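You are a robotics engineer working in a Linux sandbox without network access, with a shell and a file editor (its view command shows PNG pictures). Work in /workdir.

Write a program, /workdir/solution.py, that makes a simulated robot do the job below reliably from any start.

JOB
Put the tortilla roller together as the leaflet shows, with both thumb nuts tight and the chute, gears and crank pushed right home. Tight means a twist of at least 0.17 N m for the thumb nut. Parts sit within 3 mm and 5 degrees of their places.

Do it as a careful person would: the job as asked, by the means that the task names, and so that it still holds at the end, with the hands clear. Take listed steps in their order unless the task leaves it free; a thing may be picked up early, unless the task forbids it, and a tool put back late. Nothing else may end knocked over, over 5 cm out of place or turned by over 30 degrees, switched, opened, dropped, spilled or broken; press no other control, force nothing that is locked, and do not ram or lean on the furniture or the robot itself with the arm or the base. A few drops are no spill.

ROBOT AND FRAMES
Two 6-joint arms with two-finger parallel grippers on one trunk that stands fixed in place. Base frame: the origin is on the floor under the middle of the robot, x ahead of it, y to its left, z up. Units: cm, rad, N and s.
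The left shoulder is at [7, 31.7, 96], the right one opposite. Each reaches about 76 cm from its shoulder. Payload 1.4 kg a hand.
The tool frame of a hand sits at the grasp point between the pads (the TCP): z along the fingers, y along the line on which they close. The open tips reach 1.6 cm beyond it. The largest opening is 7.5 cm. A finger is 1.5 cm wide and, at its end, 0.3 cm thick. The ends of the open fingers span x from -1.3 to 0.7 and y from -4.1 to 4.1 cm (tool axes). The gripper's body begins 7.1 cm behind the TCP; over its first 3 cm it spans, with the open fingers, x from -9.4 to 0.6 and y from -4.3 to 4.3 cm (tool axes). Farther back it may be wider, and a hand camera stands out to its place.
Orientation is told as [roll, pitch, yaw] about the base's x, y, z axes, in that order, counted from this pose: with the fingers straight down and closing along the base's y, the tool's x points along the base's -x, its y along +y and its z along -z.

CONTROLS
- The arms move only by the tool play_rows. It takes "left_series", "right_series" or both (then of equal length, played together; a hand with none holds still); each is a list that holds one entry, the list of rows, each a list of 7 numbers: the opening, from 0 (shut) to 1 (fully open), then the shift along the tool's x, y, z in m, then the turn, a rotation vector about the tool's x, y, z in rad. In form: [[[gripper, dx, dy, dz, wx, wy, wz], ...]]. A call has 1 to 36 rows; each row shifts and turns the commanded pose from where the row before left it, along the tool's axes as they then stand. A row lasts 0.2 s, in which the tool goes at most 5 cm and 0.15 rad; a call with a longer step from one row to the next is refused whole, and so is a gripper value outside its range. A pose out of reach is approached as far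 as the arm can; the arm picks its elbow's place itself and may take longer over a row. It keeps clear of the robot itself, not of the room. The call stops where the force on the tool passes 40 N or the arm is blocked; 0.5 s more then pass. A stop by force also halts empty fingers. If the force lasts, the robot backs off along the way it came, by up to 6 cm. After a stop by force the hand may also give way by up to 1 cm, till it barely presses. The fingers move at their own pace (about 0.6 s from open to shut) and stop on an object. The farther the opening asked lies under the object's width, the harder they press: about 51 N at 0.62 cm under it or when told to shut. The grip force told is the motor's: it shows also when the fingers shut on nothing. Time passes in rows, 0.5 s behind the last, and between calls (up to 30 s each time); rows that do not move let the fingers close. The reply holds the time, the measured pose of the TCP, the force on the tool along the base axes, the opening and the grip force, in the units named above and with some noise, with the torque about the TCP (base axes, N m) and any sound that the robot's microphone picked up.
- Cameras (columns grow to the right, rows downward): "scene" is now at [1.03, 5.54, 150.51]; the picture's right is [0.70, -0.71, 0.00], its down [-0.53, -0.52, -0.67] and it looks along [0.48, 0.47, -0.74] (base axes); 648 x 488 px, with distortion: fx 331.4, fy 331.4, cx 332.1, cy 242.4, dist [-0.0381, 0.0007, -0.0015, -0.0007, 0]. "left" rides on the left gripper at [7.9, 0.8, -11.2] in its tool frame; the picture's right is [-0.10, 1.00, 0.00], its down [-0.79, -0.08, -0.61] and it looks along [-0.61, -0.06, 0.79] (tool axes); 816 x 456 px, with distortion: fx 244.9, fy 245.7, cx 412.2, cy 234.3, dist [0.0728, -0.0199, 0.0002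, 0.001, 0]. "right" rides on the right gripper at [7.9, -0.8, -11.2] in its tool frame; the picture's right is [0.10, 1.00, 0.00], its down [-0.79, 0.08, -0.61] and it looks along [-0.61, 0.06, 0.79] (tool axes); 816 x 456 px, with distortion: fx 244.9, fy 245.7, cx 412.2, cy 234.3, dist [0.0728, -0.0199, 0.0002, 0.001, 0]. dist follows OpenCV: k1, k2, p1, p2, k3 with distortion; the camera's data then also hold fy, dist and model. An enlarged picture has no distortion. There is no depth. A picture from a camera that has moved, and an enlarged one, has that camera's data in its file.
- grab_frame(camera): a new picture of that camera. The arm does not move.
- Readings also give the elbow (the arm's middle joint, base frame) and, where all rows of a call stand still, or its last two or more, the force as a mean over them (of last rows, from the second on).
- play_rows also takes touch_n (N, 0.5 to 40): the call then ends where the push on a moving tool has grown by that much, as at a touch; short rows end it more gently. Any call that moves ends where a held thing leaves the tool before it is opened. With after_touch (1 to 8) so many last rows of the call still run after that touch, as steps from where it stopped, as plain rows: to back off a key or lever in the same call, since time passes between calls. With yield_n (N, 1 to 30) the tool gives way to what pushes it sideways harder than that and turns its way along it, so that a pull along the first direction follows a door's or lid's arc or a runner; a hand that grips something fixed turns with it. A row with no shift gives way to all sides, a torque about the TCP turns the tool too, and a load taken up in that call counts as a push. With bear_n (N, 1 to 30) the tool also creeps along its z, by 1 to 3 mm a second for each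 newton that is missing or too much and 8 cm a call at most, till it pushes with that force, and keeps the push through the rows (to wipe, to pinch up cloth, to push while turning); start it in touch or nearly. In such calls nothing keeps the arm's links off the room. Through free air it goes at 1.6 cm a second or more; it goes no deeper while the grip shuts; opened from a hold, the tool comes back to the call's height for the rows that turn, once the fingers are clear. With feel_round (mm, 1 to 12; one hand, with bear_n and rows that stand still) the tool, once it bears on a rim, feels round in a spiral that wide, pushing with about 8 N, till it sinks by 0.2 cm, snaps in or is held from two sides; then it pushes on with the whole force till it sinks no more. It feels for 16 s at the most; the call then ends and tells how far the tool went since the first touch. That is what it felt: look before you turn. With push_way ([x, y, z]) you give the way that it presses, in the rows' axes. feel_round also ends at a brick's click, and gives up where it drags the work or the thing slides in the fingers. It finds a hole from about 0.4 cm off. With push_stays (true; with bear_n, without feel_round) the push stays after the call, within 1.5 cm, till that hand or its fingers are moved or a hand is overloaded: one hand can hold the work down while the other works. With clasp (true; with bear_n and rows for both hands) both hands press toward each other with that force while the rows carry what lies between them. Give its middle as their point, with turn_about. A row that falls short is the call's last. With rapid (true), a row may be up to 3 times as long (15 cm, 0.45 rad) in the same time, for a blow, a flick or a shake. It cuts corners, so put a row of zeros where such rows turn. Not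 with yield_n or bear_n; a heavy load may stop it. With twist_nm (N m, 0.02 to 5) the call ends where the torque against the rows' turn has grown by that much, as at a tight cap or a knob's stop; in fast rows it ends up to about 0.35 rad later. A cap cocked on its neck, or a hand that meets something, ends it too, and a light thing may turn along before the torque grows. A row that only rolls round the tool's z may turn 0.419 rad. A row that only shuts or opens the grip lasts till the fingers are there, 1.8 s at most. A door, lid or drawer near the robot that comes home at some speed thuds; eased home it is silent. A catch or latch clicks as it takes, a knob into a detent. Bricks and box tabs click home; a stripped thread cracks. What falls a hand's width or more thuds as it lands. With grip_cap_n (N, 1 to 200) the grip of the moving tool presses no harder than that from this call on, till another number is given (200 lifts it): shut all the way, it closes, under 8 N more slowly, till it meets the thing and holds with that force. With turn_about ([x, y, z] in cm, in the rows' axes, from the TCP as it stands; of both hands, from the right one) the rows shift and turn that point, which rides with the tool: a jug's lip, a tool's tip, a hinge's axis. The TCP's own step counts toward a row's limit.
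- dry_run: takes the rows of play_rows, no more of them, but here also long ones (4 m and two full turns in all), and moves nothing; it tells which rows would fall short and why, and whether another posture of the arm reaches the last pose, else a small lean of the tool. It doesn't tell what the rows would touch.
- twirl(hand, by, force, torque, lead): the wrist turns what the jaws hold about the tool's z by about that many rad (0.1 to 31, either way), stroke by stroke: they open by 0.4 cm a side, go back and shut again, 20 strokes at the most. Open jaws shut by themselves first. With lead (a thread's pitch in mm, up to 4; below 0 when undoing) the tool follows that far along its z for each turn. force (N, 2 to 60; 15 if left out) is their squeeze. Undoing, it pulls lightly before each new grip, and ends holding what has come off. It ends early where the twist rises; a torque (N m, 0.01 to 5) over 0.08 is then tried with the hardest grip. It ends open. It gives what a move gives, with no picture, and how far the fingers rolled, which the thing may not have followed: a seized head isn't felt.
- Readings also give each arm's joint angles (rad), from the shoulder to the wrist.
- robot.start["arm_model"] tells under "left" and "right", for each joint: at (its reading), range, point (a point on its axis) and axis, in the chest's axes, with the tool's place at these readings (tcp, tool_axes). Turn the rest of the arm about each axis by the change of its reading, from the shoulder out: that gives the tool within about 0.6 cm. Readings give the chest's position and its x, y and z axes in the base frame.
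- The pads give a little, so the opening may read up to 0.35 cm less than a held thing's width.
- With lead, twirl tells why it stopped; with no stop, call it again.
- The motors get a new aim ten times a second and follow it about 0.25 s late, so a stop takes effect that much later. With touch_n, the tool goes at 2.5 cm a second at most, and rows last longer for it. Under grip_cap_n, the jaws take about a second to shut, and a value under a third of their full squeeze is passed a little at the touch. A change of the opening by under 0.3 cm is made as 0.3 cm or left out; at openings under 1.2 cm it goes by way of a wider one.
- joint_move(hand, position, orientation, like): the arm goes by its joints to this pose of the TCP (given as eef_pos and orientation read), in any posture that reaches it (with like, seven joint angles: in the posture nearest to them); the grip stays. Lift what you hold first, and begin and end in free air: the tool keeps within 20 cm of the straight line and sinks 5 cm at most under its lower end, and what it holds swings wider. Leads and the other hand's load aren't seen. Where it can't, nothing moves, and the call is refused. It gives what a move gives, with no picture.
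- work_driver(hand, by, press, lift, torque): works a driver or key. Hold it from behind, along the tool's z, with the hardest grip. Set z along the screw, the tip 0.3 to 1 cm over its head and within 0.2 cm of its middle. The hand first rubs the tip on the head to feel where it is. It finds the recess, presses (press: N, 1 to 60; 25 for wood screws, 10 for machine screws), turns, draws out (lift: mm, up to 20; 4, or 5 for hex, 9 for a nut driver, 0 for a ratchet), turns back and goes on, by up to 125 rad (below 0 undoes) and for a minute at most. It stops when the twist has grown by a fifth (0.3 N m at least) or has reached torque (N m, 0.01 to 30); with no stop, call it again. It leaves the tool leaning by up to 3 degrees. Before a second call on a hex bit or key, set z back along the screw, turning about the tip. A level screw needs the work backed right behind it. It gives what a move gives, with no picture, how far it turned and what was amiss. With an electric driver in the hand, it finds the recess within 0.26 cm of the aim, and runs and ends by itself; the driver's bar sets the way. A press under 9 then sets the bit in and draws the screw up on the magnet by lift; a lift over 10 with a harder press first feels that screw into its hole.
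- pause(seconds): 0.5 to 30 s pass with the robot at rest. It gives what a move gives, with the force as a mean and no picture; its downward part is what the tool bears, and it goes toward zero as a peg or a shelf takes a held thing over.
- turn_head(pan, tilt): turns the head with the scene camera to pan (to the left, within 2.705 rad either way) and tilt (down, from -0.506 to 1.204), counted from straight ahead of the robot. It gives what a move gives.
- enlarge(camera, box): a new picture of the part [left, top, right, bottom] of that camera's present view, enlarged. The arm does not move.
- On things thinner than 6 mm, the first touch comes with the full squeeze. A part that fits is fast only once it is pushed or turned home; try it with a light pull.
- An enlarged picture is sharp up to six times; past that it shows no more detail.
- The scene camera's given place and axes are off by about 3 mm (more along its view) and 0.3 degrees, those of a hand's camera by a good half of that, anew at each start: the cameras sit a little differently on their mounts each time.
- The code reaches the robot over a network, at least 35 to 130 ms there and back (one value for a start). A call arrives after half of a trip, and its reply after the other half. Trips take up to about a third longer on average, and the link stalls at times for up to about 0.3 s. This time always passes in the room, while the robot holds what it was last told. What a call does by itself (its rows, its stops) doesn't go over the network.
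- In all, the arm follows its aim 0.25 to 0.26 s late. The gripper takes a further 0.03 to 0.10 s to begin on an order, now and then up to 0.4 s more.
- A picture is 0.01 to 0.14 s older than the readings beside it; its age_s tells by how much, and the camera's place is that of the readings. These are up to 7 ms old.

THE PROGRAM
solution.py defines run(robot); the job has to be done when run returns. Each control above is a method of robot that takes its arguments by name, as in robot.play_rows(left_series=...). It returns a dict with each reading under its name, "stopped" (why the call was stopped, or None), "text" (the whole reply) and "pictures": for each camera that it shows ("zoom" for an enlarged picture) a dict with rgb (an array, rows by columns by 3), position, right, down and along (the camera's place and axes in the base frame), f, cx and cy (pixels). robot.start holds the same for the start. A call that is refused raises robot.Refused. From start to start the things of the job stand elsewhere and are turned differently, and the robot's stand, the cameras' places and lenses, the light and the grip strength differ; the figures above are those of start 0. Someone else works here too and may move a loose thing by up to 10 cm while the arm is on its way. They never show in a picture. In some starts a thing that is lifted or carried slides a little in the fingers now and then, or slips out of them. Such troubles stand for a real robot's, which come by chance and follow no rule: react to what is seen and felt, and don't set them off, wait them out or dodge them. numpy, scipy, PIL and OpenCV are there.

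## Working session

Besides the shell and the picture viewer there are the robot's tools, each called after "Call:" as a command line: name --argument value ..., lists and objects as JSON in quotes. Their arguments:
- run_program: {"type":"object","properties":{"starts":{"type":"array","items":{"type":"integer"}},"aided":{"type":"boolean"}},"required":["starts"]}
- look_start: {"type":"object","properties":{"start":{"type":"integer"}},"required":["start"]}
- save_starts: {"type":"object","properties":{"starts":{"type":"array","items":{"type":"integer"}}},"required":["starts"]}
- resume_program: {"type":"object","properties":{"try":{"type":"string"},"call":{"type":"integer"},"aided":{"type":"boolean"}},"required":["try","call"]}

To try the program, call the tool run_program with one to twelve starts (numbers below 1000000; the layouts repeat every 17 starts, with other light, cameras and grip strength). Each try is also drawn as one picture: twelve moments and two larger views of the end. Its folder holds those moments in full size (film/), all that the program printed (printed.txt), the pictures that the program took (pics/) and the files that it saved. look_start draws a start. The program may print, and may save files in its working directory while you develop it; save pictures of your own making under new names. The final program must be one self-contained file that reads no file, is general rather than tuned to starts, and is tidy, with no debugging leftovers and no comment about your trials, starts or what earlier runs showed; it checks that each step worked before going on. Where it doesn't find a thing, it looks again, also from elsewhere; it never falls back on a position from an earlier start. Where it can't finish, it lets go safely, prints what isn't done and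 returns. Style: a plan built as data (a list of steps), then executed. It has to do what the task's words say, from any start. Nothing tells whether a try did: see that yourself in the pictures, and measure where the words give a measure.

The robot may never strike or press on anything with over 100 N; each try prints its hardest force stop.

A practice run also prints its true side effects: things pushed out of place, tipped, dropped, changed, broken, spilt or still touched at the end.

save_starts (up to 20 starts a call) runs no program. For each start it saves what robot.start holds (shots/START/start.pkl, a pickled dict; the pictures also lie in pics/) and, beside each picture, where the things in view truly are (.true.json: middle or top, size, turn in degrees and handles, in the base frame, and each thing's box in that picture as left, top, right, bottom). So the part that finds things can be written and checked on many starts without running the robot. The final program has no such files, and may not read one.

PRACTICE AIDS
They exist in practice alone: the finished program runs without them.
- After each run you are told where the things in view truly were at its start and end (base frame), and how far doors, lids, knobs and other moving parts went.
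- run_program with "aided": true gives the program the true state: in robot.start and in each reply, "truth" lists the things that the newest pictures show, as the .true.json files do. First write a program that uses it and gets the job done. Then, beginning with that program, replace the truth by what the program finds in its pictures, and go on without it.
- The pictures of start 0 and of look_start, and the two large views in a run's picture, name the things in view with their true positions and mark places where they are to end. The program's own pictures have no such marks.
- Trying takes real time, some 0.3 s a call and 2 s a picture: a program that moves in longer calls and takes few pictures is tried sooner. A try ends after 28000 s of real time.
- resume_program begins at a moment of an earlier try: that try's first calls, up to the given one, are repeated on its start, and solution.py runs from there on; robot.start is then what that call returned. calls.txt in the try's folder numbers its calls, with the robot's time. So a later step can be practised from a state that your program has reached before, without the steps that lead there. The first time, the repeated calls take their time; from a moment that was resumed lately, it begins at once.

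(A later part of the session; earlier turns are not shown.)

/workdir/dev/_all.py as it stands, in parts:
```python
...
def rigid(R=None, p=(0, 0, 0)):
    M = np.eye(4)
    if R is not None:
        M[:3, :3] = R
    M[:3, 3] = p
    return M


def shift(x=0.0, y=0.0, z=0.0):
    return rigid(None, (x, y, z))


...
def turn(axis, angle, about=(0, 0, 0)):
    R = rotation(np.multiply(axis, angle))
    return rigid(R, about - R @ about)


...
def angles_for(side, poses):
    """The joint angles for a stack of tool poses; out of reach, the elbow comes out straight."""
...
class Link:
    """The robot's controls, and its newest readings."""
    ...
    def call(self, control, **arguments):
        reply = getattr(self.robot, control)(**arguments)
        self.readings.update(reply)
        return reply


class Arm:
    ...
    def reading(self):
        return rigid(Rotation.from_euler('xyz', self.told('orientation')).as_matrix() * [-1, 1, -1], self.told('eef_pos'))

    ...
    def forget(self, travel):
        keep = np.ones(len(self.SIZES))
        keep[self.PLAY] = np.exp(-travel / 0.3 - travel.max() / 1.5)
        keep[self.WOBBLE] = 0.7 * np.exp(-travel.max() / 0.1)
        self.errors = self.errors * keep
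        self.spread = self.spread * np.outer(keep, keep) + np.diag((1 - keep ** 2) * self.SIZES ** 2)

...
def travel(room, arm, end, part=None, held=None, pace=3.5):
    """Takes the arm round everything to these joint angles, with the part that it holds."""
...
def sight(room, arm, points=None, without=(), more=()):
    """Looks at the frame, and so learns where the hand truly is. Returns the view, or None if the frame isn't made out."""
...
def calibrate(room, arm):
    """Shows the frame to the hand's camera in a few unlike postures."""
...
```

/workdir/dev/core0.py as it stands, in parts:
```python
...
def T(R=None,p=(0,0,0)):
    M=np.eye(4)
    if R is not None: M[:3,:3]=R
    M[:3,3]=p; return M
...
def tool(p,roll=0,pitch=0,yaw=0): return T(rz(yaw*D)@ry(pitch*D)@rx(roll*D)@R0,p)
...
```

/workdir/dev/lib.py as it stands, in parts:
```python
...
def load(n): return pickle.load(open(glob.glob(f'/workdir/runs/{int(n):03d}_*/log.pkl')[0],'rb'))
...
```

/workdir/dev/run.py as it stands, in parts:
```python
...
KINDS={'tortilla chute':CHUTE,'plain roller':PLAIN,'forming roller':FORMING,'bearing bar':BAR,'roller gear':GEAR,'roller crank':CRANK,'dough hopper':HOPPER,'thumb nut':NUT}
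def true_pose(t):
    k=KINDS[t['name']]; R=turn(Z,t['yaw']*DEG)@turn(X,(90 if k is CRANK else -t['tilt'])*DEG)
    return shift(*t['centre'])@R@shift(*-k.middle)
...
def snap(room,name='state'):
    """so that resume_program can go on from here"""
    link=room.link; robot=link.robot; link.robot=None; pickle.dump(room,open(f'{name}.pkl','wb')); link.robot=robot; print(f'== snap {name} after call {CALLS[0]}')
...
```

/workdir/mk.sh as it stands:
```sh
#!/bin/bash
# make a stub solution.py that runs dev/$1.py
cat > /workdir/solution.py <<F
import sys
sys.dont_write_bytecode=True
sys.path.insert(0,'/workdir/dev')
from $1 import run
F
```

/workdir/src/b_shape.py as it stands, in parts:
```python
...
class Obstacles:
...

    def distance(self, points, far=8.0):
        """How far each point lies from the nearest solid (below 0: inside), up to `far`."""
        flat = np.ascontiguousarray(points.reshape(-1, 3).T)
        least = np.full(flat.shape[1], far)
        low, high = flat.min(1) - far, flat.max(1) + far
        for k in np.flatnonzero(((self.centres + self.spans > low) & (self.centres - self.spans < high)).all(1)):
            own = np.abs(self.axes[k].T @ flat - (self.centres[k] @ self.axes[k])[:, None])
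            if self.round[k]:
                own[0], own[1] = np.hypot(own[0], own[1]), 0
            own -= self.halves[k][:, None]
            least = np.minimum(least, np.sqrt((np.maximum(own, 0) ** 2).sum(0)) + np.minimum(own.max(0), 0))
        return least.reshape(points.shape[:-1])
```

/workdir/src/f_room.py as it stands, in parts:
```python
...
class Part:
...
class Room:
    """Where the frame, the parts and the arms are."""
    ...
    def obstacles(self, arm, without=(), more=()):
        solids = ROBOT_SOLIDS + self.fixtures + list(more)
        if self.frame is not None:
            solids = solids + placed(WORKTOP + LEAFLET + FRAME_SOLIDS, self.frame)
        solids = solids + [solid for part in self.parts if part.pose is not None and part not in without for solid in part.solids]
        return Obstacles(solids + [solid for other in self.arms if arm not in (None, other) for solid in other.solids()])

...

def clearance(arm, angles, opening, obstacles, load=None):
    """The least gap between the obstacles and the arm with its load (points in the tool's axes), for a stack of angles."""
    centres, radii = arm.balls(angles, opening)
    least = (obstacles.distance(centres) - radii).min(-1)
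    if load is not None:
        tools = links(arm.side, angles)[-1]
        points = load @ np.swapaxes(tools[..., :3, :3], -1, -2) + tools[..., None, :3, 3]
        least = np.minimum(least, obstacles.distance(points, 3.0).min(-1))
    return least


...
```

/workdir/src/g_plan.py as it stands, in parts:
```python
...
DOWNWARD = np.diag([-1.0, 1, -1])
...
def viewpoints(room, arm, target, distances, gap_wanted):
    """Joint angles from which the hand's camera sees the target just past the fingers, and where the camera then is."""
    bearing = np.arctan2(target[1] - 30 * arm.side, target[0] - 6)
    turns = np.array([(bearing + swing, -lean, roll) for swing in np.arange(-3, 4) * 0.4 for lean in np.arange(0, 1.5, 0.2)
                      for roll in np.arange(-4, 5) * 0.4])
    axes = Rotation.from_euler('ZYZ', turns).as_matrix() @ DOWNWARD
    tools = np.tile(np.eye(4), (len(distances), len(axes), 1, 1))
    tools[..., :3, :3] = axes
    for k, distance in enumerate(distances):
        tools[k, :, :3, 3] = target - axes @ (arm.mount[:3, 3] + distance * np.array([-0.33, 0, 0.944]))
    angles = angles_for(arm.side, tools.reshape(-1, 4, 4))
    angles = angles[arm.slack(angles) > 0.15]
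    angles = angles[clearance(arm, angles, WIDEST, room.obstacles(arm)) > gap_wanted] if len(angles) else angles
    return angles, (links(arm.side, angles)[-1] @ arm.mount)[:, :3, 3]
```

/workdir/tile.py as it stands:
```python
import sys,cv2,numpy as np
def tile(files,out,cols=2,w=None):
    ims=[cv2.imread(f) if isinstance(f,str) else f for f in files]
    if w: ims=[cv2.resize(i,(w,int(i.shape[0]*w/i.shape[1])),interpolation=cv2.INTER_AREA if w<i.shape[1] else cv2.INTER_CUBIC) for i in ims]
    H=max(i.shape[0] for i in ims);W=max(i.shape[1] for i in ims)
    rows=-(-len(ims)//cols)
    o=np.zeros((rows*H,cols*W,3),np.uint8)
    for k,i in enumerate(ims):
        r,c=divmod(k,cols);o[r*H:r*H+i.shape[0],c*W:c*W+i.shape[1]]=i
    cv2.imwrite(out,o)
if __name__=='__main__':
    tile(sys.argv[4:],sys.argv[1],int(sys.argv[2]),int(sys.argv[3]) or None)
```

Call:
run_program --starts '[1]' --aided true

```text
start 1: the program ran to its end; ended at 91 s after 79 calls; force stops 5, the hardest at 40 N; side effects: none; picture: runs/008_start1/film.png
truly, at the start (base frame, cm): tortilla chute middle [59.4, -10.7, 76.9], turned -92.0 degrees; plain roller middle [64.6, 35.9, 76.8], turned -87.0 degrees; forming roller middle [57.4, 35.1, 76.8], turned -87.0 degrees; bearing bar middle [69.0, 6.9, 75.0], turned -161.0 degrees; bearing bar middle [36.7, 12.9, 75.0], turned -118.0 degrees; roller gear middle [47.0, 42.5, 76.8], turned -55.0 degrees; roller gear middle [36.5, 26.2, 76.0], turned -37.0 degrees; roller crank middle [38.6, -25.3, 75.1], turned -92.0 degrees; dough hopper middle [54.3, -29.0, 77.9], turned -119.0 degrees; thumb nut middle [37.8, 6.0, 74.8], turned -88.0 degrees; thumb nut middle [41.1, -8.3, 74.8], turned 109.0 degrees; drying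 board middle [57.2, 35.3, 74.7], turned -87.0 degrees
truly, at the end (base frame, cm): tortilla chute middle [41.0, 8.6, 78.5], turned -95.0 degrees; plain roller middle [64.6, 35.9, 76.8], turned -87.0 degrees; forming roller middle [57.4, 35.1, 76.8], turned -87.0 degrees; bearing bar middle [69.0, 6.9, 75.0], turned -161.0 degrees; bearing bar middle [36.6, 12.8, 75.0], turned -118.0 degrees; roller gear middle [47.0, 42.5, 76.8], turned -55.0 degrees; roller gear middle [36.5, 26.2, 76.0], turned -37.0 degrees; roller crank middle [38.6, -25.3, 75.1], turned -92.0 degrees; dough hopper middle [54.3, -29.0, 77.9], turned -119.0 degrees; thumb nut middle [37.8, 6.0, 74.8], turned -88.0 degrees; thumb nut middle [41.1, -8.3, 74.8], turned 109.0 degrees; drying board middle [57.2, 35.3, 74.7], turned -87.0 degrees
ute m=0.85 n=400 d=[ 0.01 -0.   -0.15] [ 0.5 -5.1  0.3] 0.1s
   call62 right {} p=[36.72, -0.04, 81.4] f=[-17.7, -4.5, 1.1] tq=[0.23, -0.42, -0.16] o=0.26 g=58.2  
   call63 right {} p=[37.07, -0.18, 81.2] f=[-26.8, -5.0, -0.6] tq=[0.2, -0.28, -0.28] o=0.26 g=58.2  
   call64 right {} p=[35.87, -0.49, 81.41] f=[1.9, 2.9, -1.0] tq=[0.0, 0.06, 0.01] o=0.26 g=58.4 stopped in row 6 (right hand): the force on the tool passed its limit at 40 N (the readings are from after the stop); the commanded pose is now the measured one 
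   fit#26 frame m=0.00 n=0 d=[0. 0. 0.] [0. 0. 0.] 0.0s
   fit#27 chute m=0.83 n=396 d=[-0.03 -0.   -0.06] [ 0.4 -3.5  0.4] 0.1s
   call67 right {} p=[36.86, -0.09, 81.7] f=[-7.5, 4.9, 2.0] tq=[0.24, -0.25, -0.17] o=0.26 g=58.3  
   call68 right {} p=[37.17, -0.24, 81.27] f=[-25.8, -5.3, -0.7] tq=[0.1, -0.3, -0.35] o=0.26 g=58.3  
   call69 right {} p=[36.37, -0.38, 81.51] f=[1.7, 0.6, -0.4] tq=[-0.07, 0.09, 0.0] o=0.26 g=57.9 stopped in row 5 (right hand): the force on the tool passed its limit at 40 N (the readings are from after the stop); the commanded pose is now the measured one 
   fit#28 frame m=0.00 n=0 d=[0. 0. 0.] [0. 0. 0.] 0.0s
   fit#29 chute m=0.77 n=386 d=[-0.02 -0.   -0.13] [-0.  -3.3  0.2] 0.1s
   call72 right {} p=[36.88, -0.16, 82.01] f=[-5.0, 4.4, 0.8] tq=[0.03, -0.2, -0.22] o=0.26 g=58.3  
   call73 right {} p=[37.19, -0.2, 81.81] f=[-29.2, -6.4, -0.3] tq=[-0.02, -0.29, -0.32] o=0.26 g=57.6  
   call74 right {} p=[35.97, -0.62, 82.32] f=[3.2, 3.0, -0.6] tq=[-0.07, 0.09, 0.02] o=0.26 g=58.1 stopped in row 6 (right hand): the arm was blocked; the commanded pose is now the measured one 
   call75 right {} p=[36.49, 0.79, 82.27] f=[2.5, 3.3, -1.4] tq=[0.05, 0.04, -0.02] o=0.26 g=57.6 stopped in row 9 (right hand): the force on the tool passed its limit at 40 N (the readings are from after the stop); the commanded pose is now the measured one 
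   call76 right {} p=[36.89, 2.48, 81.43] f=[2.2, 3.2, -2.6] tq=[0.07, -0.18, 0.02] o=0.26 g=57.7 stopped in row 13 (right hand): the force on the tool passed its limit at 40 N (the readings are from after the stop); the commanded pose is now the measured one 
   fit#30 chute m=0.82 n=365 d=[-0.06  0.02 -0.26] [-0.6 -5.4 -0.3] 0.1s
[ -1.29 -14.26   2.77] [-9.7  1.8 -4.7]
   call78 right {} p=[36.9, 2.37, 81.16] f=[0.9, 0.3, 0.4] tq=[0.0, 0.0, 0.03] o=1.04 g=0.0  
   call79 right {} p=[36.97, 2.2, 81.36] f=[3.7, 2.0, 0.5] tq=[-0.04, 0.0, 0.0] o=1.04 g=0.1  
== snap chute after call 79
```

```bash
cd /workdir && head -c 7000 runs/008_start1/printed.txt | cut -c1-170; cat > fits.sh <<'E'
#!/bin/bash
# fits.sh RUN cols width idx...
d=$(ls -d /workdir/runs/$(printf %03d $1)_*); c=$2; w=$3; shift 3; f=""
for i in "$@"; do if [[ $i =~ ^[0-9]+$ ]]; then f="$f $d/fits/$(printf %03d $i).jpg"; else f="$f $d/$i"; fi; done
python /workdir/tile.py /workdir/pics/v.png $c $w $f
E
chmod +x fits.sh; ./fits.sh 8 3 600 2 5 7 11 13 14 15 16 17
```

```text
   fit#1 other m=0.59 n=700 d=[-0.18 -0.01  0.25] [-0.2  0.6  0.1] 0.1s
False [0. 0. 0. 0. 0. 0. 0. 0. 0. 0. 0. 0. 0. 0.]
   fit#2 other m=0.59 n=700 d=[-0.21 -0.19  0.29] [-0.   0.6  0.2] 0.1s
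False [0. 0. 0. 0. 0. 0. 0. 0. 0. 0. 0. 0. 0. 0.]
== snap cal after call 6
   call7 right {} p=[52.56, -16.62, 80.92] f=[0.1, -0.4, 0.5] tq=[0.03, 0.03, 0.06] o=3.28 g=0.1  
   fit#3 chute m=0.80 n=515 d=[0.02 0.19 0.1 ] [ 0.2 -0.6 -0. ] 0.1s
   call9 right {} p=[53.44, -16.98, 79.0] f=[-1.8, -0.6, 0.8] tq=[-0.02, 0.01, -0.02] o=1.48 g=0.0  
   fit#4 chute m=0.79 n=518 d=[ 0.06 -0.26 -0.  ] [ 0.   0.1 -0.2] 0.1s
   call11 right {} p=[53.81, -17.18, 78.6] f=[-2.9, -0.5, 1.3] tq=[-0.04, 0.05, -0.03] o=1.48 g=0.0  
   call12 right {} p=[54.49, -17.01, 77.37] f=[-3.2, -0.2, 1.9] tq=[0.0, 0.01, -0.02] o=1.48 g=0.1  
   call13 right {} p=[54.63, -17.1, 77.36] f=[-2.3, -0.7, 0.1] tq=[0.01, -0.02, 0.02] o=1.48 g=0.1  
   call14 right {} p=[54.59, -17.07, 77.32] f=[1.9, 0.8, 1.4] tq=[-0.05, 0.2, -0.05] o=0.23 g=57.6  
   call15 right {} p=[54.14, -17.32, 78.38] f=[1.3, 0.8, -2.2] tq=[-0.07, 0.06, -0.03] o=0.23 g=57.9  
   fit#5 chute m=0.84 n=449 d=[-0.08 -0.01  0.  ] [-0.2 -0.2  0.1] 0.1s
held right [  6.54 -11.08   4.56] [-110.4  110.7   29.6]
   call17 right {} p=[35.2, 0.7, 80.39] f=[-2.2, -3.5, -0.5] tq=[-0.07, 0.1, 0.04] o=0.23 g=57.8  
   fit#6 frame m=0.71 n=77 d=[-0.33  0.65  0.55] [-0.9 -0.9  0.6] 0.1s
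   fit#7 chute m=0.84 n=449 d=[ 0.01  0.01 -0.01] [-0.2  0.   0. ] 0.1s
   call20 right {} p=[35.46, 1.03, 80.29] f=[1.9, 2.4, -3.1] tq=[-0.2, 0.1, 0.04] o=0.23 g=58.1  
   call21 right {} p=[35.5, 0.99, 80.29] f=[-1.1, -1.2, -0.7] tq=[-0.09, 0.07, 0.01] o=0.23 g=58.2  
   call22 right {} p=[35.37, 0.95, 80.19] f=[0.2, 1.4, -1.7] tq=[-0.11, 0.09, 0.01] o=0.23 g=57.9  
   fit#8 frame m=0.80 n=81 d=[-0.34  0.69  0.38] [ 1.  -0.   0.3] 0.1s
   fit#9 chute m=0.84 n=449 d=[-0.01 -0.    0.01] [-0. -0. -0.] 0.1s
   call25 right {} p=[35.36, 0.96, 80.2] f=[0.0, 0.5, -1.7] tq=[-0.11, 0.04, 0.04] o=0.23 g=58.3  
   call26 right {} p=[35.49, 1.02, 80.33] f=[-1.2, -0.5, -2.3] tq=[-0.11, 0.08, -0.01] o=0.23 g=58.0  
   call27 right {} p=[35.45, 1.01, 80.37] f=[1.6, 1.3, -2.6] tq=[-0.1, 0.05, -0.02] o=0.23 g=58.0  
   fit#10 frame m=0.75 n=77 d=[0.31 1.03 0.56] [ 0.8 -1.3 -0.3] 0.1s
   fit#11 chute m=0.84 n=450 d=[ 0.  0. -0.] [-0.  0. -0.] 0.1s
   call30 right {} p=[35.38, 1.0, 80.35] f=[-3.3, -3.7, -1.3] tq=[-0.1, 0.01, -0.03] o=0.23 g=58.1  
   call31 right {} p=[35.3, 0.93, 80.23] f=[0.3, 0.5, -1.1] tq=[-0.11, 0.09, -0.01] o=0.23 g=58.3  
   call32 right {} p=[35.45, 1.0, 80.33] f=[0.0, -0.3, -0.7] tq=[-0.07, 0.09, 0.0] o=0.23 g=57.6  
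   fit#12 frame m=0.82 n=76 d=[-0.26  0.62  0.46] [ 0.6 -0.6  0.2] 0.1s
   fit#13 chute m=0.84 n=450 d=[-0. -0.  0.] [-0.  0. -0.] 0.1s
   call35 right {} p=[35.37, 0.98, 80.21] f=[0.2, 0.1, -1.6] tq=[-0.12, 0.1, 0.02] o=0.23 g=57.7  
   call36 right {} p=[35.47, 1.06, 80.36] f=[0.5, 1.4, -1.1] tq=[-0.1, 0.05, 0.01] o=0.23 g=58.1  
   call37 right {} p=[35.43, 0.91, 80.22] f=[0.6, 1.7, -0.8] tq=[-0.14, 0.07, -0.02] o=0.23 g=57.9  
   fit#14 frame m=0.81 n=80 d=[-0.28  0.67  0.47] [ 0.9 -1.4  0.3] 0.1s
   fit#15 chute m=0.84 n=449 d=[ 0.  0. -0.] [0. 0. 0.] 0.1s
   call40 right {} p=[35.38, 0.96, 80.19] f=[1.1, 1.2, -2.0] tq=[-0.11, 0.11, -0.01] o=0.23 g=58.0  
   call41 right {} p=[35.4, 1.0, 80.26] f=[-0.5, 0.1, -1.0] tq=[-0.07, 0.06, 0.01] o=0.23 g=57.6  
   fit#16 frame m=0.78 n=81 d=[0.13 1.06 0.37] [ 0.9  0.  -0.3] 0.1s
   fit#17 chute m=0.84 n=449 d=[-0. -0.  0.] [-0.  0. -0.] 0.1s
   call44 right {} p=[36.34, 0.39, 79.7] f=[-16.7, -2.5, 4.8] tq=[0.12, -0.24, -0.06] o=0.23 g=58.4  
   fit#18 frame m=0.37 n=78 d=[0.04 0.22 0.38] [ 1.2  0.4 -0.7] 0.1s
   fit#19 chute m=0.83 n=437 d=[-0.02 -0.   -0.  ] [ 1.1 -5.8 -0. ] 0.1s
   call47 right {} p=[36.8, 0.22, 79.97] f=[-24.0, -1.6, 0.1] tq=[0.42, -0.15, -0.01] o=0.26 g=57.8  
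   call48 right {} p=[37.05, 0.17, 79.91] f=[-28.3, 2.2, 6.3] tq=[0.39, 0.12, -0.2] o=0.26 g=58.7  
   call49 right {} p=[36.31, 0.22, 79.84] f=[-11.4, -2.2, 3.8] tq=[0.24, 0.26, -0.08] o=0.26 g=58.3  
   fit#20 frame m=0.20 n=49 d=[-0.33  2.05  1.55] [-0.2 -1.9  5.7] 0.1s
   fit#21 chute m=0.84 n=432 d=[-0.02  0.   -0.04] [ 1.2 -8.2  0.3] 0.1s
   call52 right {} p=[36.9, 0.1, 80.53] f=[-24.2, -2.8, -0.8] tq=[0.23, -0.21, -0.02] o=0.26 g=57.6  
   call53 right {} p=[37.22, 0.03, 80.43] f=[-32.1, -3.7, -1.0] tq=[0.33, -0.19, -0.11] o=0.26 g=58.2  
   call54 right {} p=[36.28, -0.14, 80.56] f=[-2.2, 1.7, 0.5] tq=[0.01, 0.03, -0.16] o=0.26 g=57.7 stopped in row 4 (right hand): the arm was blocked; the commanded pose 
   fit#22 frame m=0.00 n=0 d=[0. 0. 0.] [0. 0. 0.] 0.0s
   fit#23 chute m=0.83 n=407 d=[ 0.02 -0.   -0.15] [ 0.1 -5.5  0.5] 0.1s
   call57 right {} p=[36.72, -0.07, 80.72] f=[-17.4, -4.3, 0.5] tq=[0.2, -0.36, -0.02] o=0.26 g=58.1  
   call58 right {} p=[37.04, -0.08, 80.68] f=[-15.2, 4.7, 0.0] tq=[0.16, -0.08, -0.06] o=0.26 g=58.5  
   call59 right {} p=[36.37, -0.22, 80.75] f=[-1.5, 1.8, 1.3] tq=[0.08, -0.17, -0.08] o=0.26 g=57.6 stopped in row 6 (right hand): the force on the tool passed its limit 
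   fit#24 frame m=0.00 n=0 d=[0. 0. 0.] [0. 0. 0.] 0.0s
   fit#25 chute m=0.85 n=400 d=[ 0.01 -0.   -0.15] [ 0.5 -5.1  0.3] 0.1s
   call62 right {} p=[36.72, -0.04, 81.4] f=[-17.7, -4.5, 1.1] tq=[0.23, -0.42, -0.16] o=0.26 g=58.2  
   call63 right {} p=[37.07, -0.18, 81.2] f=[-26.8, -5.0, -0.6] tq=[0.2, -0.28, -0.28] o=0.26 g=58.2  
   call64 right {} p=[35.87, -0.49, 81.41] f=[1.9, 2.9, -1.0] tq=[0.0, 0.06, 0.01] o=0.26 g=58.4 stopped in row 6 (right hand): the force on the tool passed its limit at 
   fit#26 frame m=0.00 n=0 d=[0. 0. 0.] [0. 0. 0.] 0.0s
   fit#27 chute m=0.83 n=396 d=[-0.03 -0.   -0.06] [ 0.4 -3.5  0.4] 0.1s
   call67 right {} p=[36.86, -0.09, 81.7] f=[-7.5, 4.9, 2.0] tq=[0.24, -0.25, -0.17] o=0.26 g=58.3  
   call68 right {} p=[37.17, -0.24, 81.27] f=[-25.8, -5.3, -0.7] tq=[0.1, -0.3, -0.35] o=0.26 g=58.3  
   call69 right {} p=[36.37, -0.38, 81.51] f=[1.7, 0.6, -0.4] tq=[-0.07, 0.09, 0.0] o=0.26 g=57.9 stopped in row 5 (right hand): the force on the tool passed its limit at
   fit#28 frame m=0.00 n=0 d=[0. 0. 0.] [0. 0. 0.] 0.0s
   fit#29 chute m=0.77 n=386 d=[-0.02 -0.   -0.13] [-0.  -3.3  0.2] 0.1s
   call72 right {} p=[36.88, -0.16, 82.01] f=[-5.0, 4.4, 0.8] tq=[0.03, -0.2, -0.22] o=0.26 g=58.3  
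   call73 right {} p=[37.19, -0.2, 81.81] f=[-29.2, -6.4, -0.3] tq=[-0.02, -0.29, -0.32] o=0.26 g=57.6  
   call74 right {} p=[35.97, -0.62, 82.32] f=[3.2, 3.0, -0.6] tq=[-0.07, 0.09, 0.02] o=0.26 g=58.1 stopped in row 6 (right hand): the arm was blocked; the commanded pose 
   call75 right {} p=[36.49,
```

View /workdir/pics/v.png

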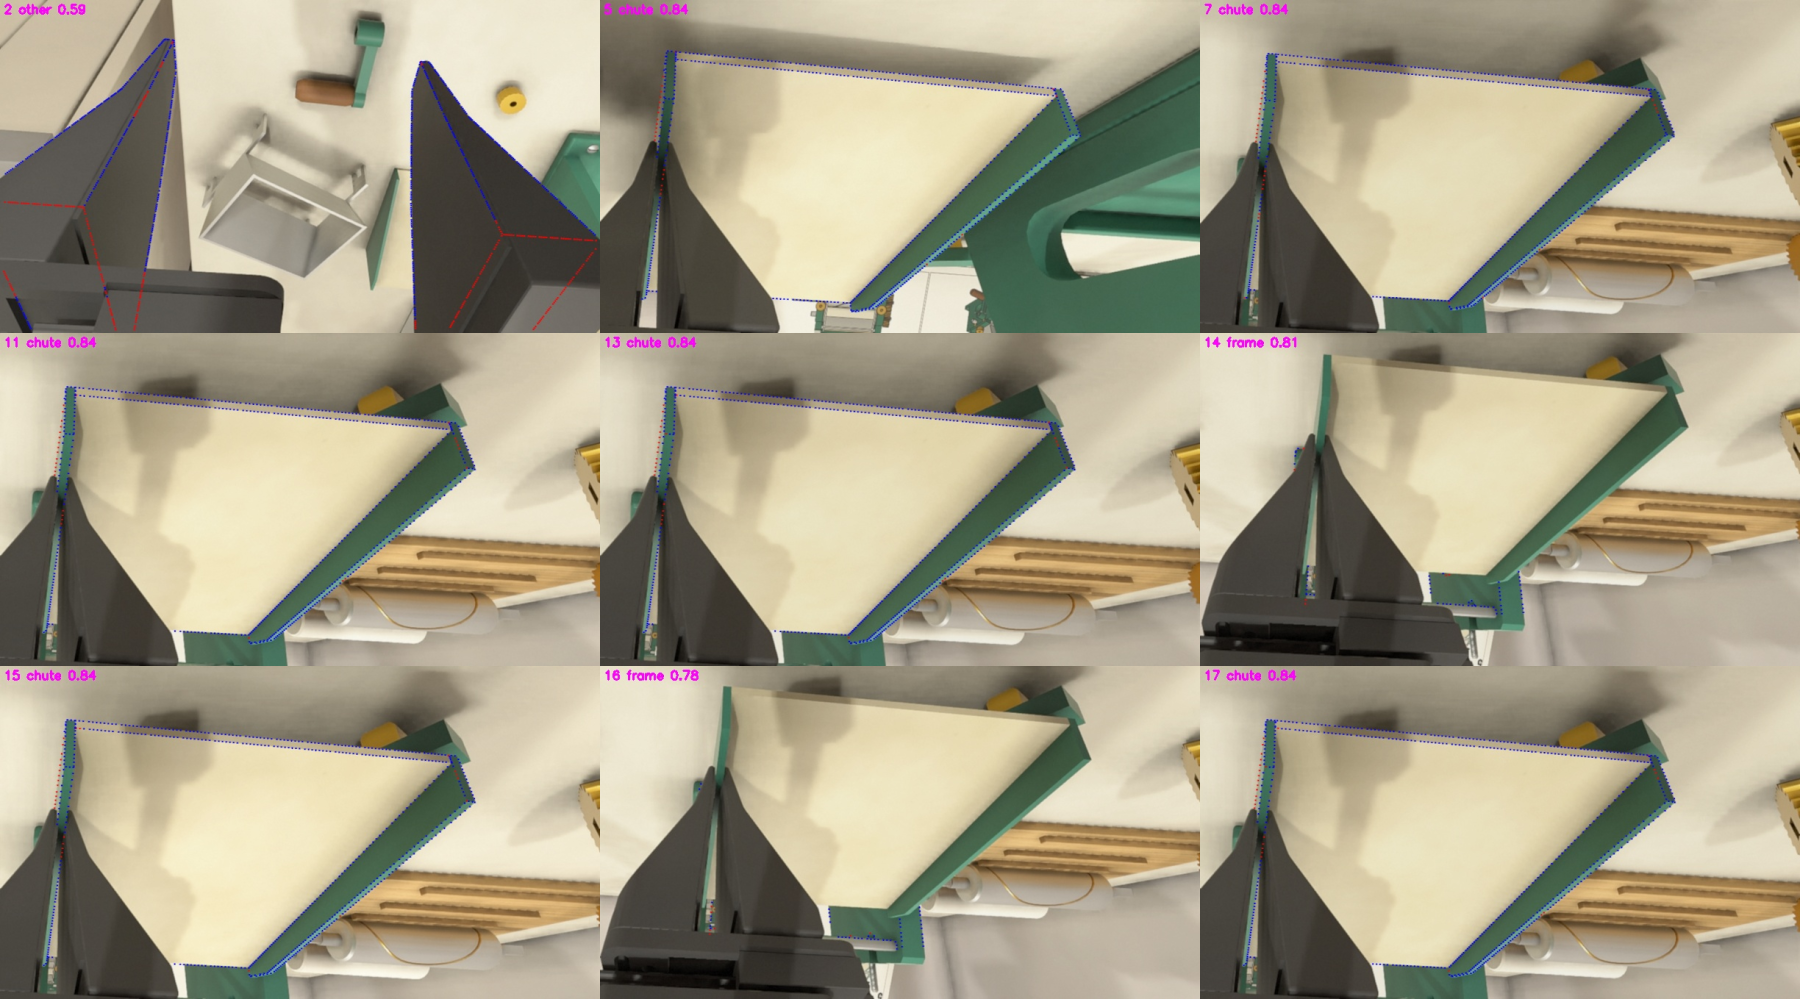

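```bash
cd /workdir && sed -i 's/def distance(self, points, far=8.0):/def distance(self, points, far):/' src/b_shape.py && python - <<'E'
s=open('src/f_room.py').read()
s=s.replace("def clearance(arm, angles, opening, obstacles, load=None):","def clearance(arm, angles, opening, obstacles, load=None, far=2.0):")
s=s.replace('''    least = (obstacles.distance(centres) - radii).min(-1)
''','''    least = np.minimum(*((obstacles.distance(centres[..., some, :], far + radii[some].max()) - radii[some]).min(-1)
                         for some in (radii < 1.4, radii >= 1.4)))
''').replace("obstacles.distance(points, 3.0)","obstacles.distance(points, far)")
open('src/f_room.py','w').write(s)
s=open('src/g_plan.py').read()
s=s.replace("room.obstacles(arm)) > gap_wanted]","room.obstacles(arm), far=gap_wanted + 1) > gap_wanted]")
open('src/g_plan.py','w').write(s)
E
cat > dev/x2.py <<'E'
from run import *
import core0,json
def setup(robot,k=1):
    room=Room(Link(robot)); room.frame=shift(54.87,7.56,74)@turn(Z,-89.9*DEG)
    room.parts=[Part(KINDS[t['name']],true_pose(t)) for t in json.load(open(f'/workdir/shots/{k}/pics/000_scene.true.json'))['things'] if t['name'] in KINDS]
    room.home={a.name:angles_for(a.side,core0.tool([24,30*a.side,101])) for a in room.arms}
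    for a in room.arms: travel(room,a,room.home[a.name])
    for a in room.arms:
        print(calibrate(room,a),a.errors[:14]); travel(room,a,room.home[a.name])
    snap(room,'cal'); return room
@guarded
def run(robot):
    room=setup(robot); a=room.arms[0]
    travel(room,a,angles_for(1,shift(54,15,91)@turn(Y,-30*DEG)@rigid(DOWNWARD)))
    sight(room,a); P0=a.reading; T0=a.pose
    def rows(d,n=1,rest=0,**k):
        v=a.reading[:3,:3].T@np.array(d)/100/n; r=room.link.call('play_rows',left_series=[[[1.,*v,0,0,0]]*n+[[1.,0,0,0,0,0,0]]*rest],**k)
        return (gap(P0,a.reading)[:3]*10).round(1)
    print('zeros',*[rows([0,0,0]) for _ in range(6)])
    print('zeros x6',*[rows([0,0,0],6) for _ in range(4)])
    out=[]
    for _ in range(4): room.link.call('pause',seconds=1); out.append((gap(P0,a.reading)[:3]*10).round(1))
    print('pause',*out)
    for ax in (X,Y,Z):
        for sg in(1,-1): print(ax*sg,'0.4mm',*[rows(ax*sg*.04) for _ in range(6)])
    for ax in (X,Y,Z):
        for sg in(1,-1):
            print(ax*sg,'2mm',*[rows(ax*sg*.2,2,3) for _ in range(3)]); a.forget(np.full(6,.05)); sight(room,a); print('     true',(gap(T0,a.pose)[:3]*10).round(1))
E
./mk.sh x2
```

```text
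(no output)
```

Call:
run_program --starts '[1]'

```text
start 1: the program ran to its end; ended at 129 s after 98 calls; force stops 0; side effects: none; picture: runs/009_start1/film.png
truly, at the start (base frame, cm): tortilla chute middle [59.4, -10.7, 76.9], turned -92.0 degrees; plain roller middle [64.6, 35.9, 76.8], turned -87.0 degrees; forming roller middle [57.4, 35.1, 76.8], turned -87.0 degrees; bearing bar middle [69.0, 6.9, 75.0], turned -161.0 degrees; bearing bar middle [36.7, 12.9, 75.0], turned -118.0 degrees; roller gear middle [47.0, 42.5, 76.8], turned -55.0 degrees; roller gear middle [36.5, 26.2, 76.0], turned -37.0 degrees; roller crank middle [38.6, -25.3, 75.1], turned -92.0 degrees; dough hopper middle [54.3, -29.0, 77.9], turned -119.0 degrees; thumb nut middle [37.8, 6.0, 74.8], turned -88.0 degrees; thumb nut middle [41.1, -8.3, 74.8], turned 109.0 degrees; drying board middle [57.2, 35.3, 74.7], turned -87.0 degrees
truly, at the end (base frame, cm): tortilla chute middle [59.4, -10.7, 76.9], turned -92.0 degrees; plain roller middle [64.6, 35.9, 76.8], turned -87.0 degrees; forming roller middle [57.4, 35.1, 76.8], turned -87.0 degrees; bearing bar middle [69.0, 6.9, 75.0], turned -161.0 degrees; bearing bar middle [36.7, 12.9, 75.0], turned -118.0 degrees; roller gear middle [47.0, 42.5, 76.8], turned -55.0 degrees; roller gear middle [36.5, 26.2, 76.0], turned -37.0 degrees; roller crank middle [38.6, -25.3, 75.1], turned -92.0 degrees; dough hopper middle [54.3, -29.0, 77.9], turned -119.0 degrees; thumb nut middle [37.8, 6.0, 74.8], turned -88.0 degrees; thumb nut middle [41.1, -8.3, 74.8], turned 109.0 degrees; drying board middle [57.2, 35.3, 74.7], turned -87.0 degrees; tortilla roller leaflet middle [85.2, 12.1, 87.3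], turned -93.0 degrees
19  0.29] [-0.   0.6  0.2] 0.1s
   fit#7 frame m=0.79 n=878 d=[-0.26  1.01  0.3 ] [ 0.9 -0.6  0.4] 0.5s
   fit#8 frame m=0.78 n=909 d=[ 0.27 -0.21  0.09] [-0.9 -0.1 -0.8] 0.1s
   fit#9 frame m=0.79 n=882 d=[ 0.06 -0.18  0.45] [-0.4 -0.4 -0.1] 0.1s
   fit#10 frame m=0.73 n=945 d=[-0.07 -0.26 -0.06] [0.2 0.8 0.1] 0.1s
True [ 0.204 -0.449  0.075 -0.005  0.     0.007 -0.002  0.005 -0.006  0.01   0.006  0.006  0.005 -0.001]
== snap cal after call 22
   fit#11 frame m=0.82 n=873 d=[0.07 0.02 0.1 ] [ 0.  -0.4 -0.1] 0.2s
zeros [ 0.  -0.1  0.1] [ 0.  -0.1  0.1] [ 0.  -0.1  0.1] [ 0.  -0.1  0.2] [ 0.  -0.1  0.2] [ 0.1 -0.1  0.2]
zeros x6 [ 0.1 -0.2  0.2] [ 0.1 -0.2  0.2] [ 0.1 -0.2  0.2] [ 0.2 -0.2  0.1]
pause [ 0.2 -0.2  0.1] [ 0.2 -0.2  0.1] [ 0.2 -0.2  0.1] [ 0.2 -0.2  0.1]
[1. 0. 0.] 0.4mm [ 0.6  0.5 -0.4] [ 0.7  0.  -1. ] [ 2.  -0.2 -0.9] [ 2.1 -0.2 -0.7] [ 3.1 -0.7 -0.2] [ 3.1 -0.4 -0.2]
[-1. -0. -0.] 0.4mm [ 3.  -0.9 -0.5] [ 1.9 -1.  -1.7] [ 1.9 -0.5 -1.5] [ 1.5 -0.9 -1.9] [ 1.4 -1.3 -1.7] [ 0.4 -1.6 -1.4]
[0. 1. 0.] 0.4mm [-0.1 -1.  -1.3] [ 0.1 -0.3 -1.6] [ 0.1  0.4 -1.3] [ 0.1  0.4 -1.3] [-0.5  1.  -1.5] [-0.4  1.5 -1.7]
[-0. -1. -0.] 0.4mm [ 0.6  1.  -0.6] [ 0.4  0.8 -0.2] [ 0.7  0.3 -0.6] [ 0.6 -0.2 -0.5] [ 0.6 -0.7 -0.4] [ 0.7 -0.7 -0.3]
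[0. 0. 1.] 0.4mm [ 0.7 -0.7 -0.3] [ 0.7 -0.7 -0.3] [ 1.7 -1.4  0.2] [ 1.9 -1.1  0.6] [ 1.9 -1.1  0.6] [ 2.  -0.7  1. ]
[-0. -0. -1.] 0.4mm [ 1.8 -1.1  1.5] [ 0.5 -0.9 -0.2] [ 0.5 -0.9 -0.2] [-0.3 -1.1 -1.1] [ 0.2 -0.3 -1.8] [ 0.2 -0.2 -1.7]
[1. 0. 0.] 2mm [ 3.2 -1.1  0.1] [ 5.  -1.  -0.6] [ 7.5 -1.4 -0.4]
   fit#12 frame m=0.82 n=873 d=[0.08 0.22 0.02] [-0.   0.1  0.1] 0.1s
     true [ 7.  -3.5 -0.5]
[-1. -0. -0.] 2mm [ 5.  -1.  -2.9] [ 2.3 -1.1 -2.5] [ 0.1 -0.8 -2.3]
   fit#13 frame m=0.82 n=870 d=[-0.03 -0.14  0.06] [-0.1 -0.1 -0.1] 0.1s
     true [-0.  -1.2 -2.8]
[0. 1. 0.] 2mm [ 0.2  1.  -2.3] [-0.2  3.7 -1.9] [-0.5  5.  -1.9]
   fit#14 frame m=0.81 n=928 d=[ 0.11  0.2  -0.04] [-0.1 -0.1  0.1] 0.2s
     true [-1.5  2.6 -1.8]
[-0. -1. -0.] 2mm [-0.4  4.  -1.7] [ 0.5  2.3 -1. ] [ 1.1 -0.2 -0.7]
   fit#15 frame m=0.82 n=869 d=[-0.12 -0.2   0.02] [ 0.1 -0.1 -0.3] 0.1s
     true [ 1.2 -0.1 -0.8]
[0. 0. 1.] 2mm [ 0.9 -0.9  0.6] [ 0.8 -1.6  2.5] [-0.5 -1.7  3.5]
   fit#16 frame m=0.82 n=869 d=[ 0.01 -0.01  0.04] [ 0.  -0.1  0. ] 0.1s
     true [-0.3 -1.6  3. ]
[-0. -0. -1.] 2mm [ 0.4 -1.7  3.7] [-0.1 -1.5  1. ] [ 0.5 -1.  -0.2]
   fit#17 frame m=0.82 n=871 d=[ 0.04  0.12 -0.07] [0.1 0.1 0.2] 0.1s
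     true [ 0.4 -2.   0.1]
```

```bash
cd /workdir && cat runs/009_start1/printed.txt | cut -c1-170 | head -24
```

```text
   fit#1 other m=0.60 n=700 d=[-0.19 -0.01  0.27] [-0.2  0.6  0.1] 0.1s
   fit#2 frame m=0.83 n=952 d=[-0.46  0.36 -0.85] [ 1.7 -0.2 -2.5] 0.5s
   fit#3 frame m=0.78 n=911 d=[ 0.24 -0.01  0.33] [-0.2 -0.6  0.5] 0.1s
   fit#4 frame m=0.75 n=926 d=[ 0.35  0.18 -0.3 ] [0.2 0.5 0.9] 0.1s
   fit#5 frame m=0.76 n=848 d=[-0.09 -0.06 -0.2 ] [ 0.1  0.4 -0.7] 0.1s
True [ 0.041 -0.209  0.131  0.001  0.     0.003  0.009 -0.013  0.012 -0.02   0.021 -0.045  0.005 -0.007]
   fit#6 other m=0.59 n=700 d=[-0.21 -0.19  0.29] [-0.   0.6  0.2] 0.1s
   fit#7 frame m=0.79 n=878 d=[-0.26  1.01  0.3 ] [ 0.9 -0.6  0.4] 0.5s
   fit#8 frame m=0.78 n=909 d=[ 0.27 -0.21  0.09] [-0.9 -0.1 -0.8] 0.1s
   fit#9 frame m=0.79 n=882 d=[ 0.06 -0.18  0.45] [-0.4 -0.4 -0.1] 0.1s
   fit#10 frame m=0.73 n=945 d=[-0.07 -0.26 -0.06] [0.2 0.8 0.1] 0.1s
True [ 0.204 -0.449  0.075 -0.005  0.     0.007 -0.002  0.005 -0.006  0.01   0.006  0.006  0.005 -0.001]
== snap cal after call 22
   fit#11 frame m=0.82 n=873 d=[0.07 0.02 0.1 ] [ 0.  -0.4 -0.1] 0.2s
zeros [ 0.  -0.1  0.1] [ 0.  -0.1  0.1] [ 0.  -0.1  0.1] [ 0.  -0.1  0.2] [ 0.  -0.1  0.2] [ 0.1 -0.1  0.2]
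zeros x6 [ 0.1 -0.2  0.2] [ 0.1 -0.2  0.2] [ 0.1 -0.2  0.2] [ 0.2 -0.2  0.1]
pause [ 0.2 -0.2  0.1] [ 0.2 -0.2  0.1] [ 0.2 -0.2  0.1] [ 0.2 -0.2  0.1]
[1. 0. 0.] 0.4mm [ 0.6  0.5 -0.4] [ 0.7  0.  -1. ] [ 2.  -0.2 -0.9] [ 2.1 -0.2 -0.7] [ 3.1 -0.7 -0.2] [ 3.1 -0.4 -0.2]
[-1. -0. -0.] 0.4mm [ 3.  -0.9 -0.5] [ 1.9 -1.  -1.7] [ 1.9 -0.5 -1.5] [ 1.5 -0.9 -1.9] [ 1.4 -1.3 -1.7] [ 0.4 -1.6 -1.4]
[0. 1. 0.] 0.4mm [-0.1 -1.  -1.3] [ 0.1 -0.3 -1.6] [ 0.1  0.4 -1.3] [ 0.1  0.4 -1.3] [-0.5  1.  -1.5] [-0.4  1.5 -1.7]
[-0. -1. -0.] 0.4mm [ 0.6  1.  -0.6] [ 0.4  0.8 -0.2] [ 0.7  0.3 -0.6] [ 0.6 -0.2 -0.5] [ 0.6 -0.7 -0.4] [ 0.7 -0.7 -0.3]
[0. 0. 1.] 0.4mm [ 0.7 -0.7 -0.3] [ 0.7 -0.7 -0.3] [ 1.7 -1.4  0.2] [ 1.9 -1.1  0.6] [ 1.9 -1.1  0.6] [ 2.  -0.7  1. ]
[-0. -0. -1.] 0.4mm [ 1.8 -1.1  1.5] [ 0.5 -0.9 -0.2] [ 0.5 -0.9 -0.2] [-0.3 -1.1 -1.1] [ 0.2 -0.3 -1.8] [ 0.2 -0.2 -1.7]
[1. 0. 0.] 2mm [ 3.2 -1.1  0.1] [ 5.  -1.  -0.6] [ 7.5 -1.4 -0.4]
```

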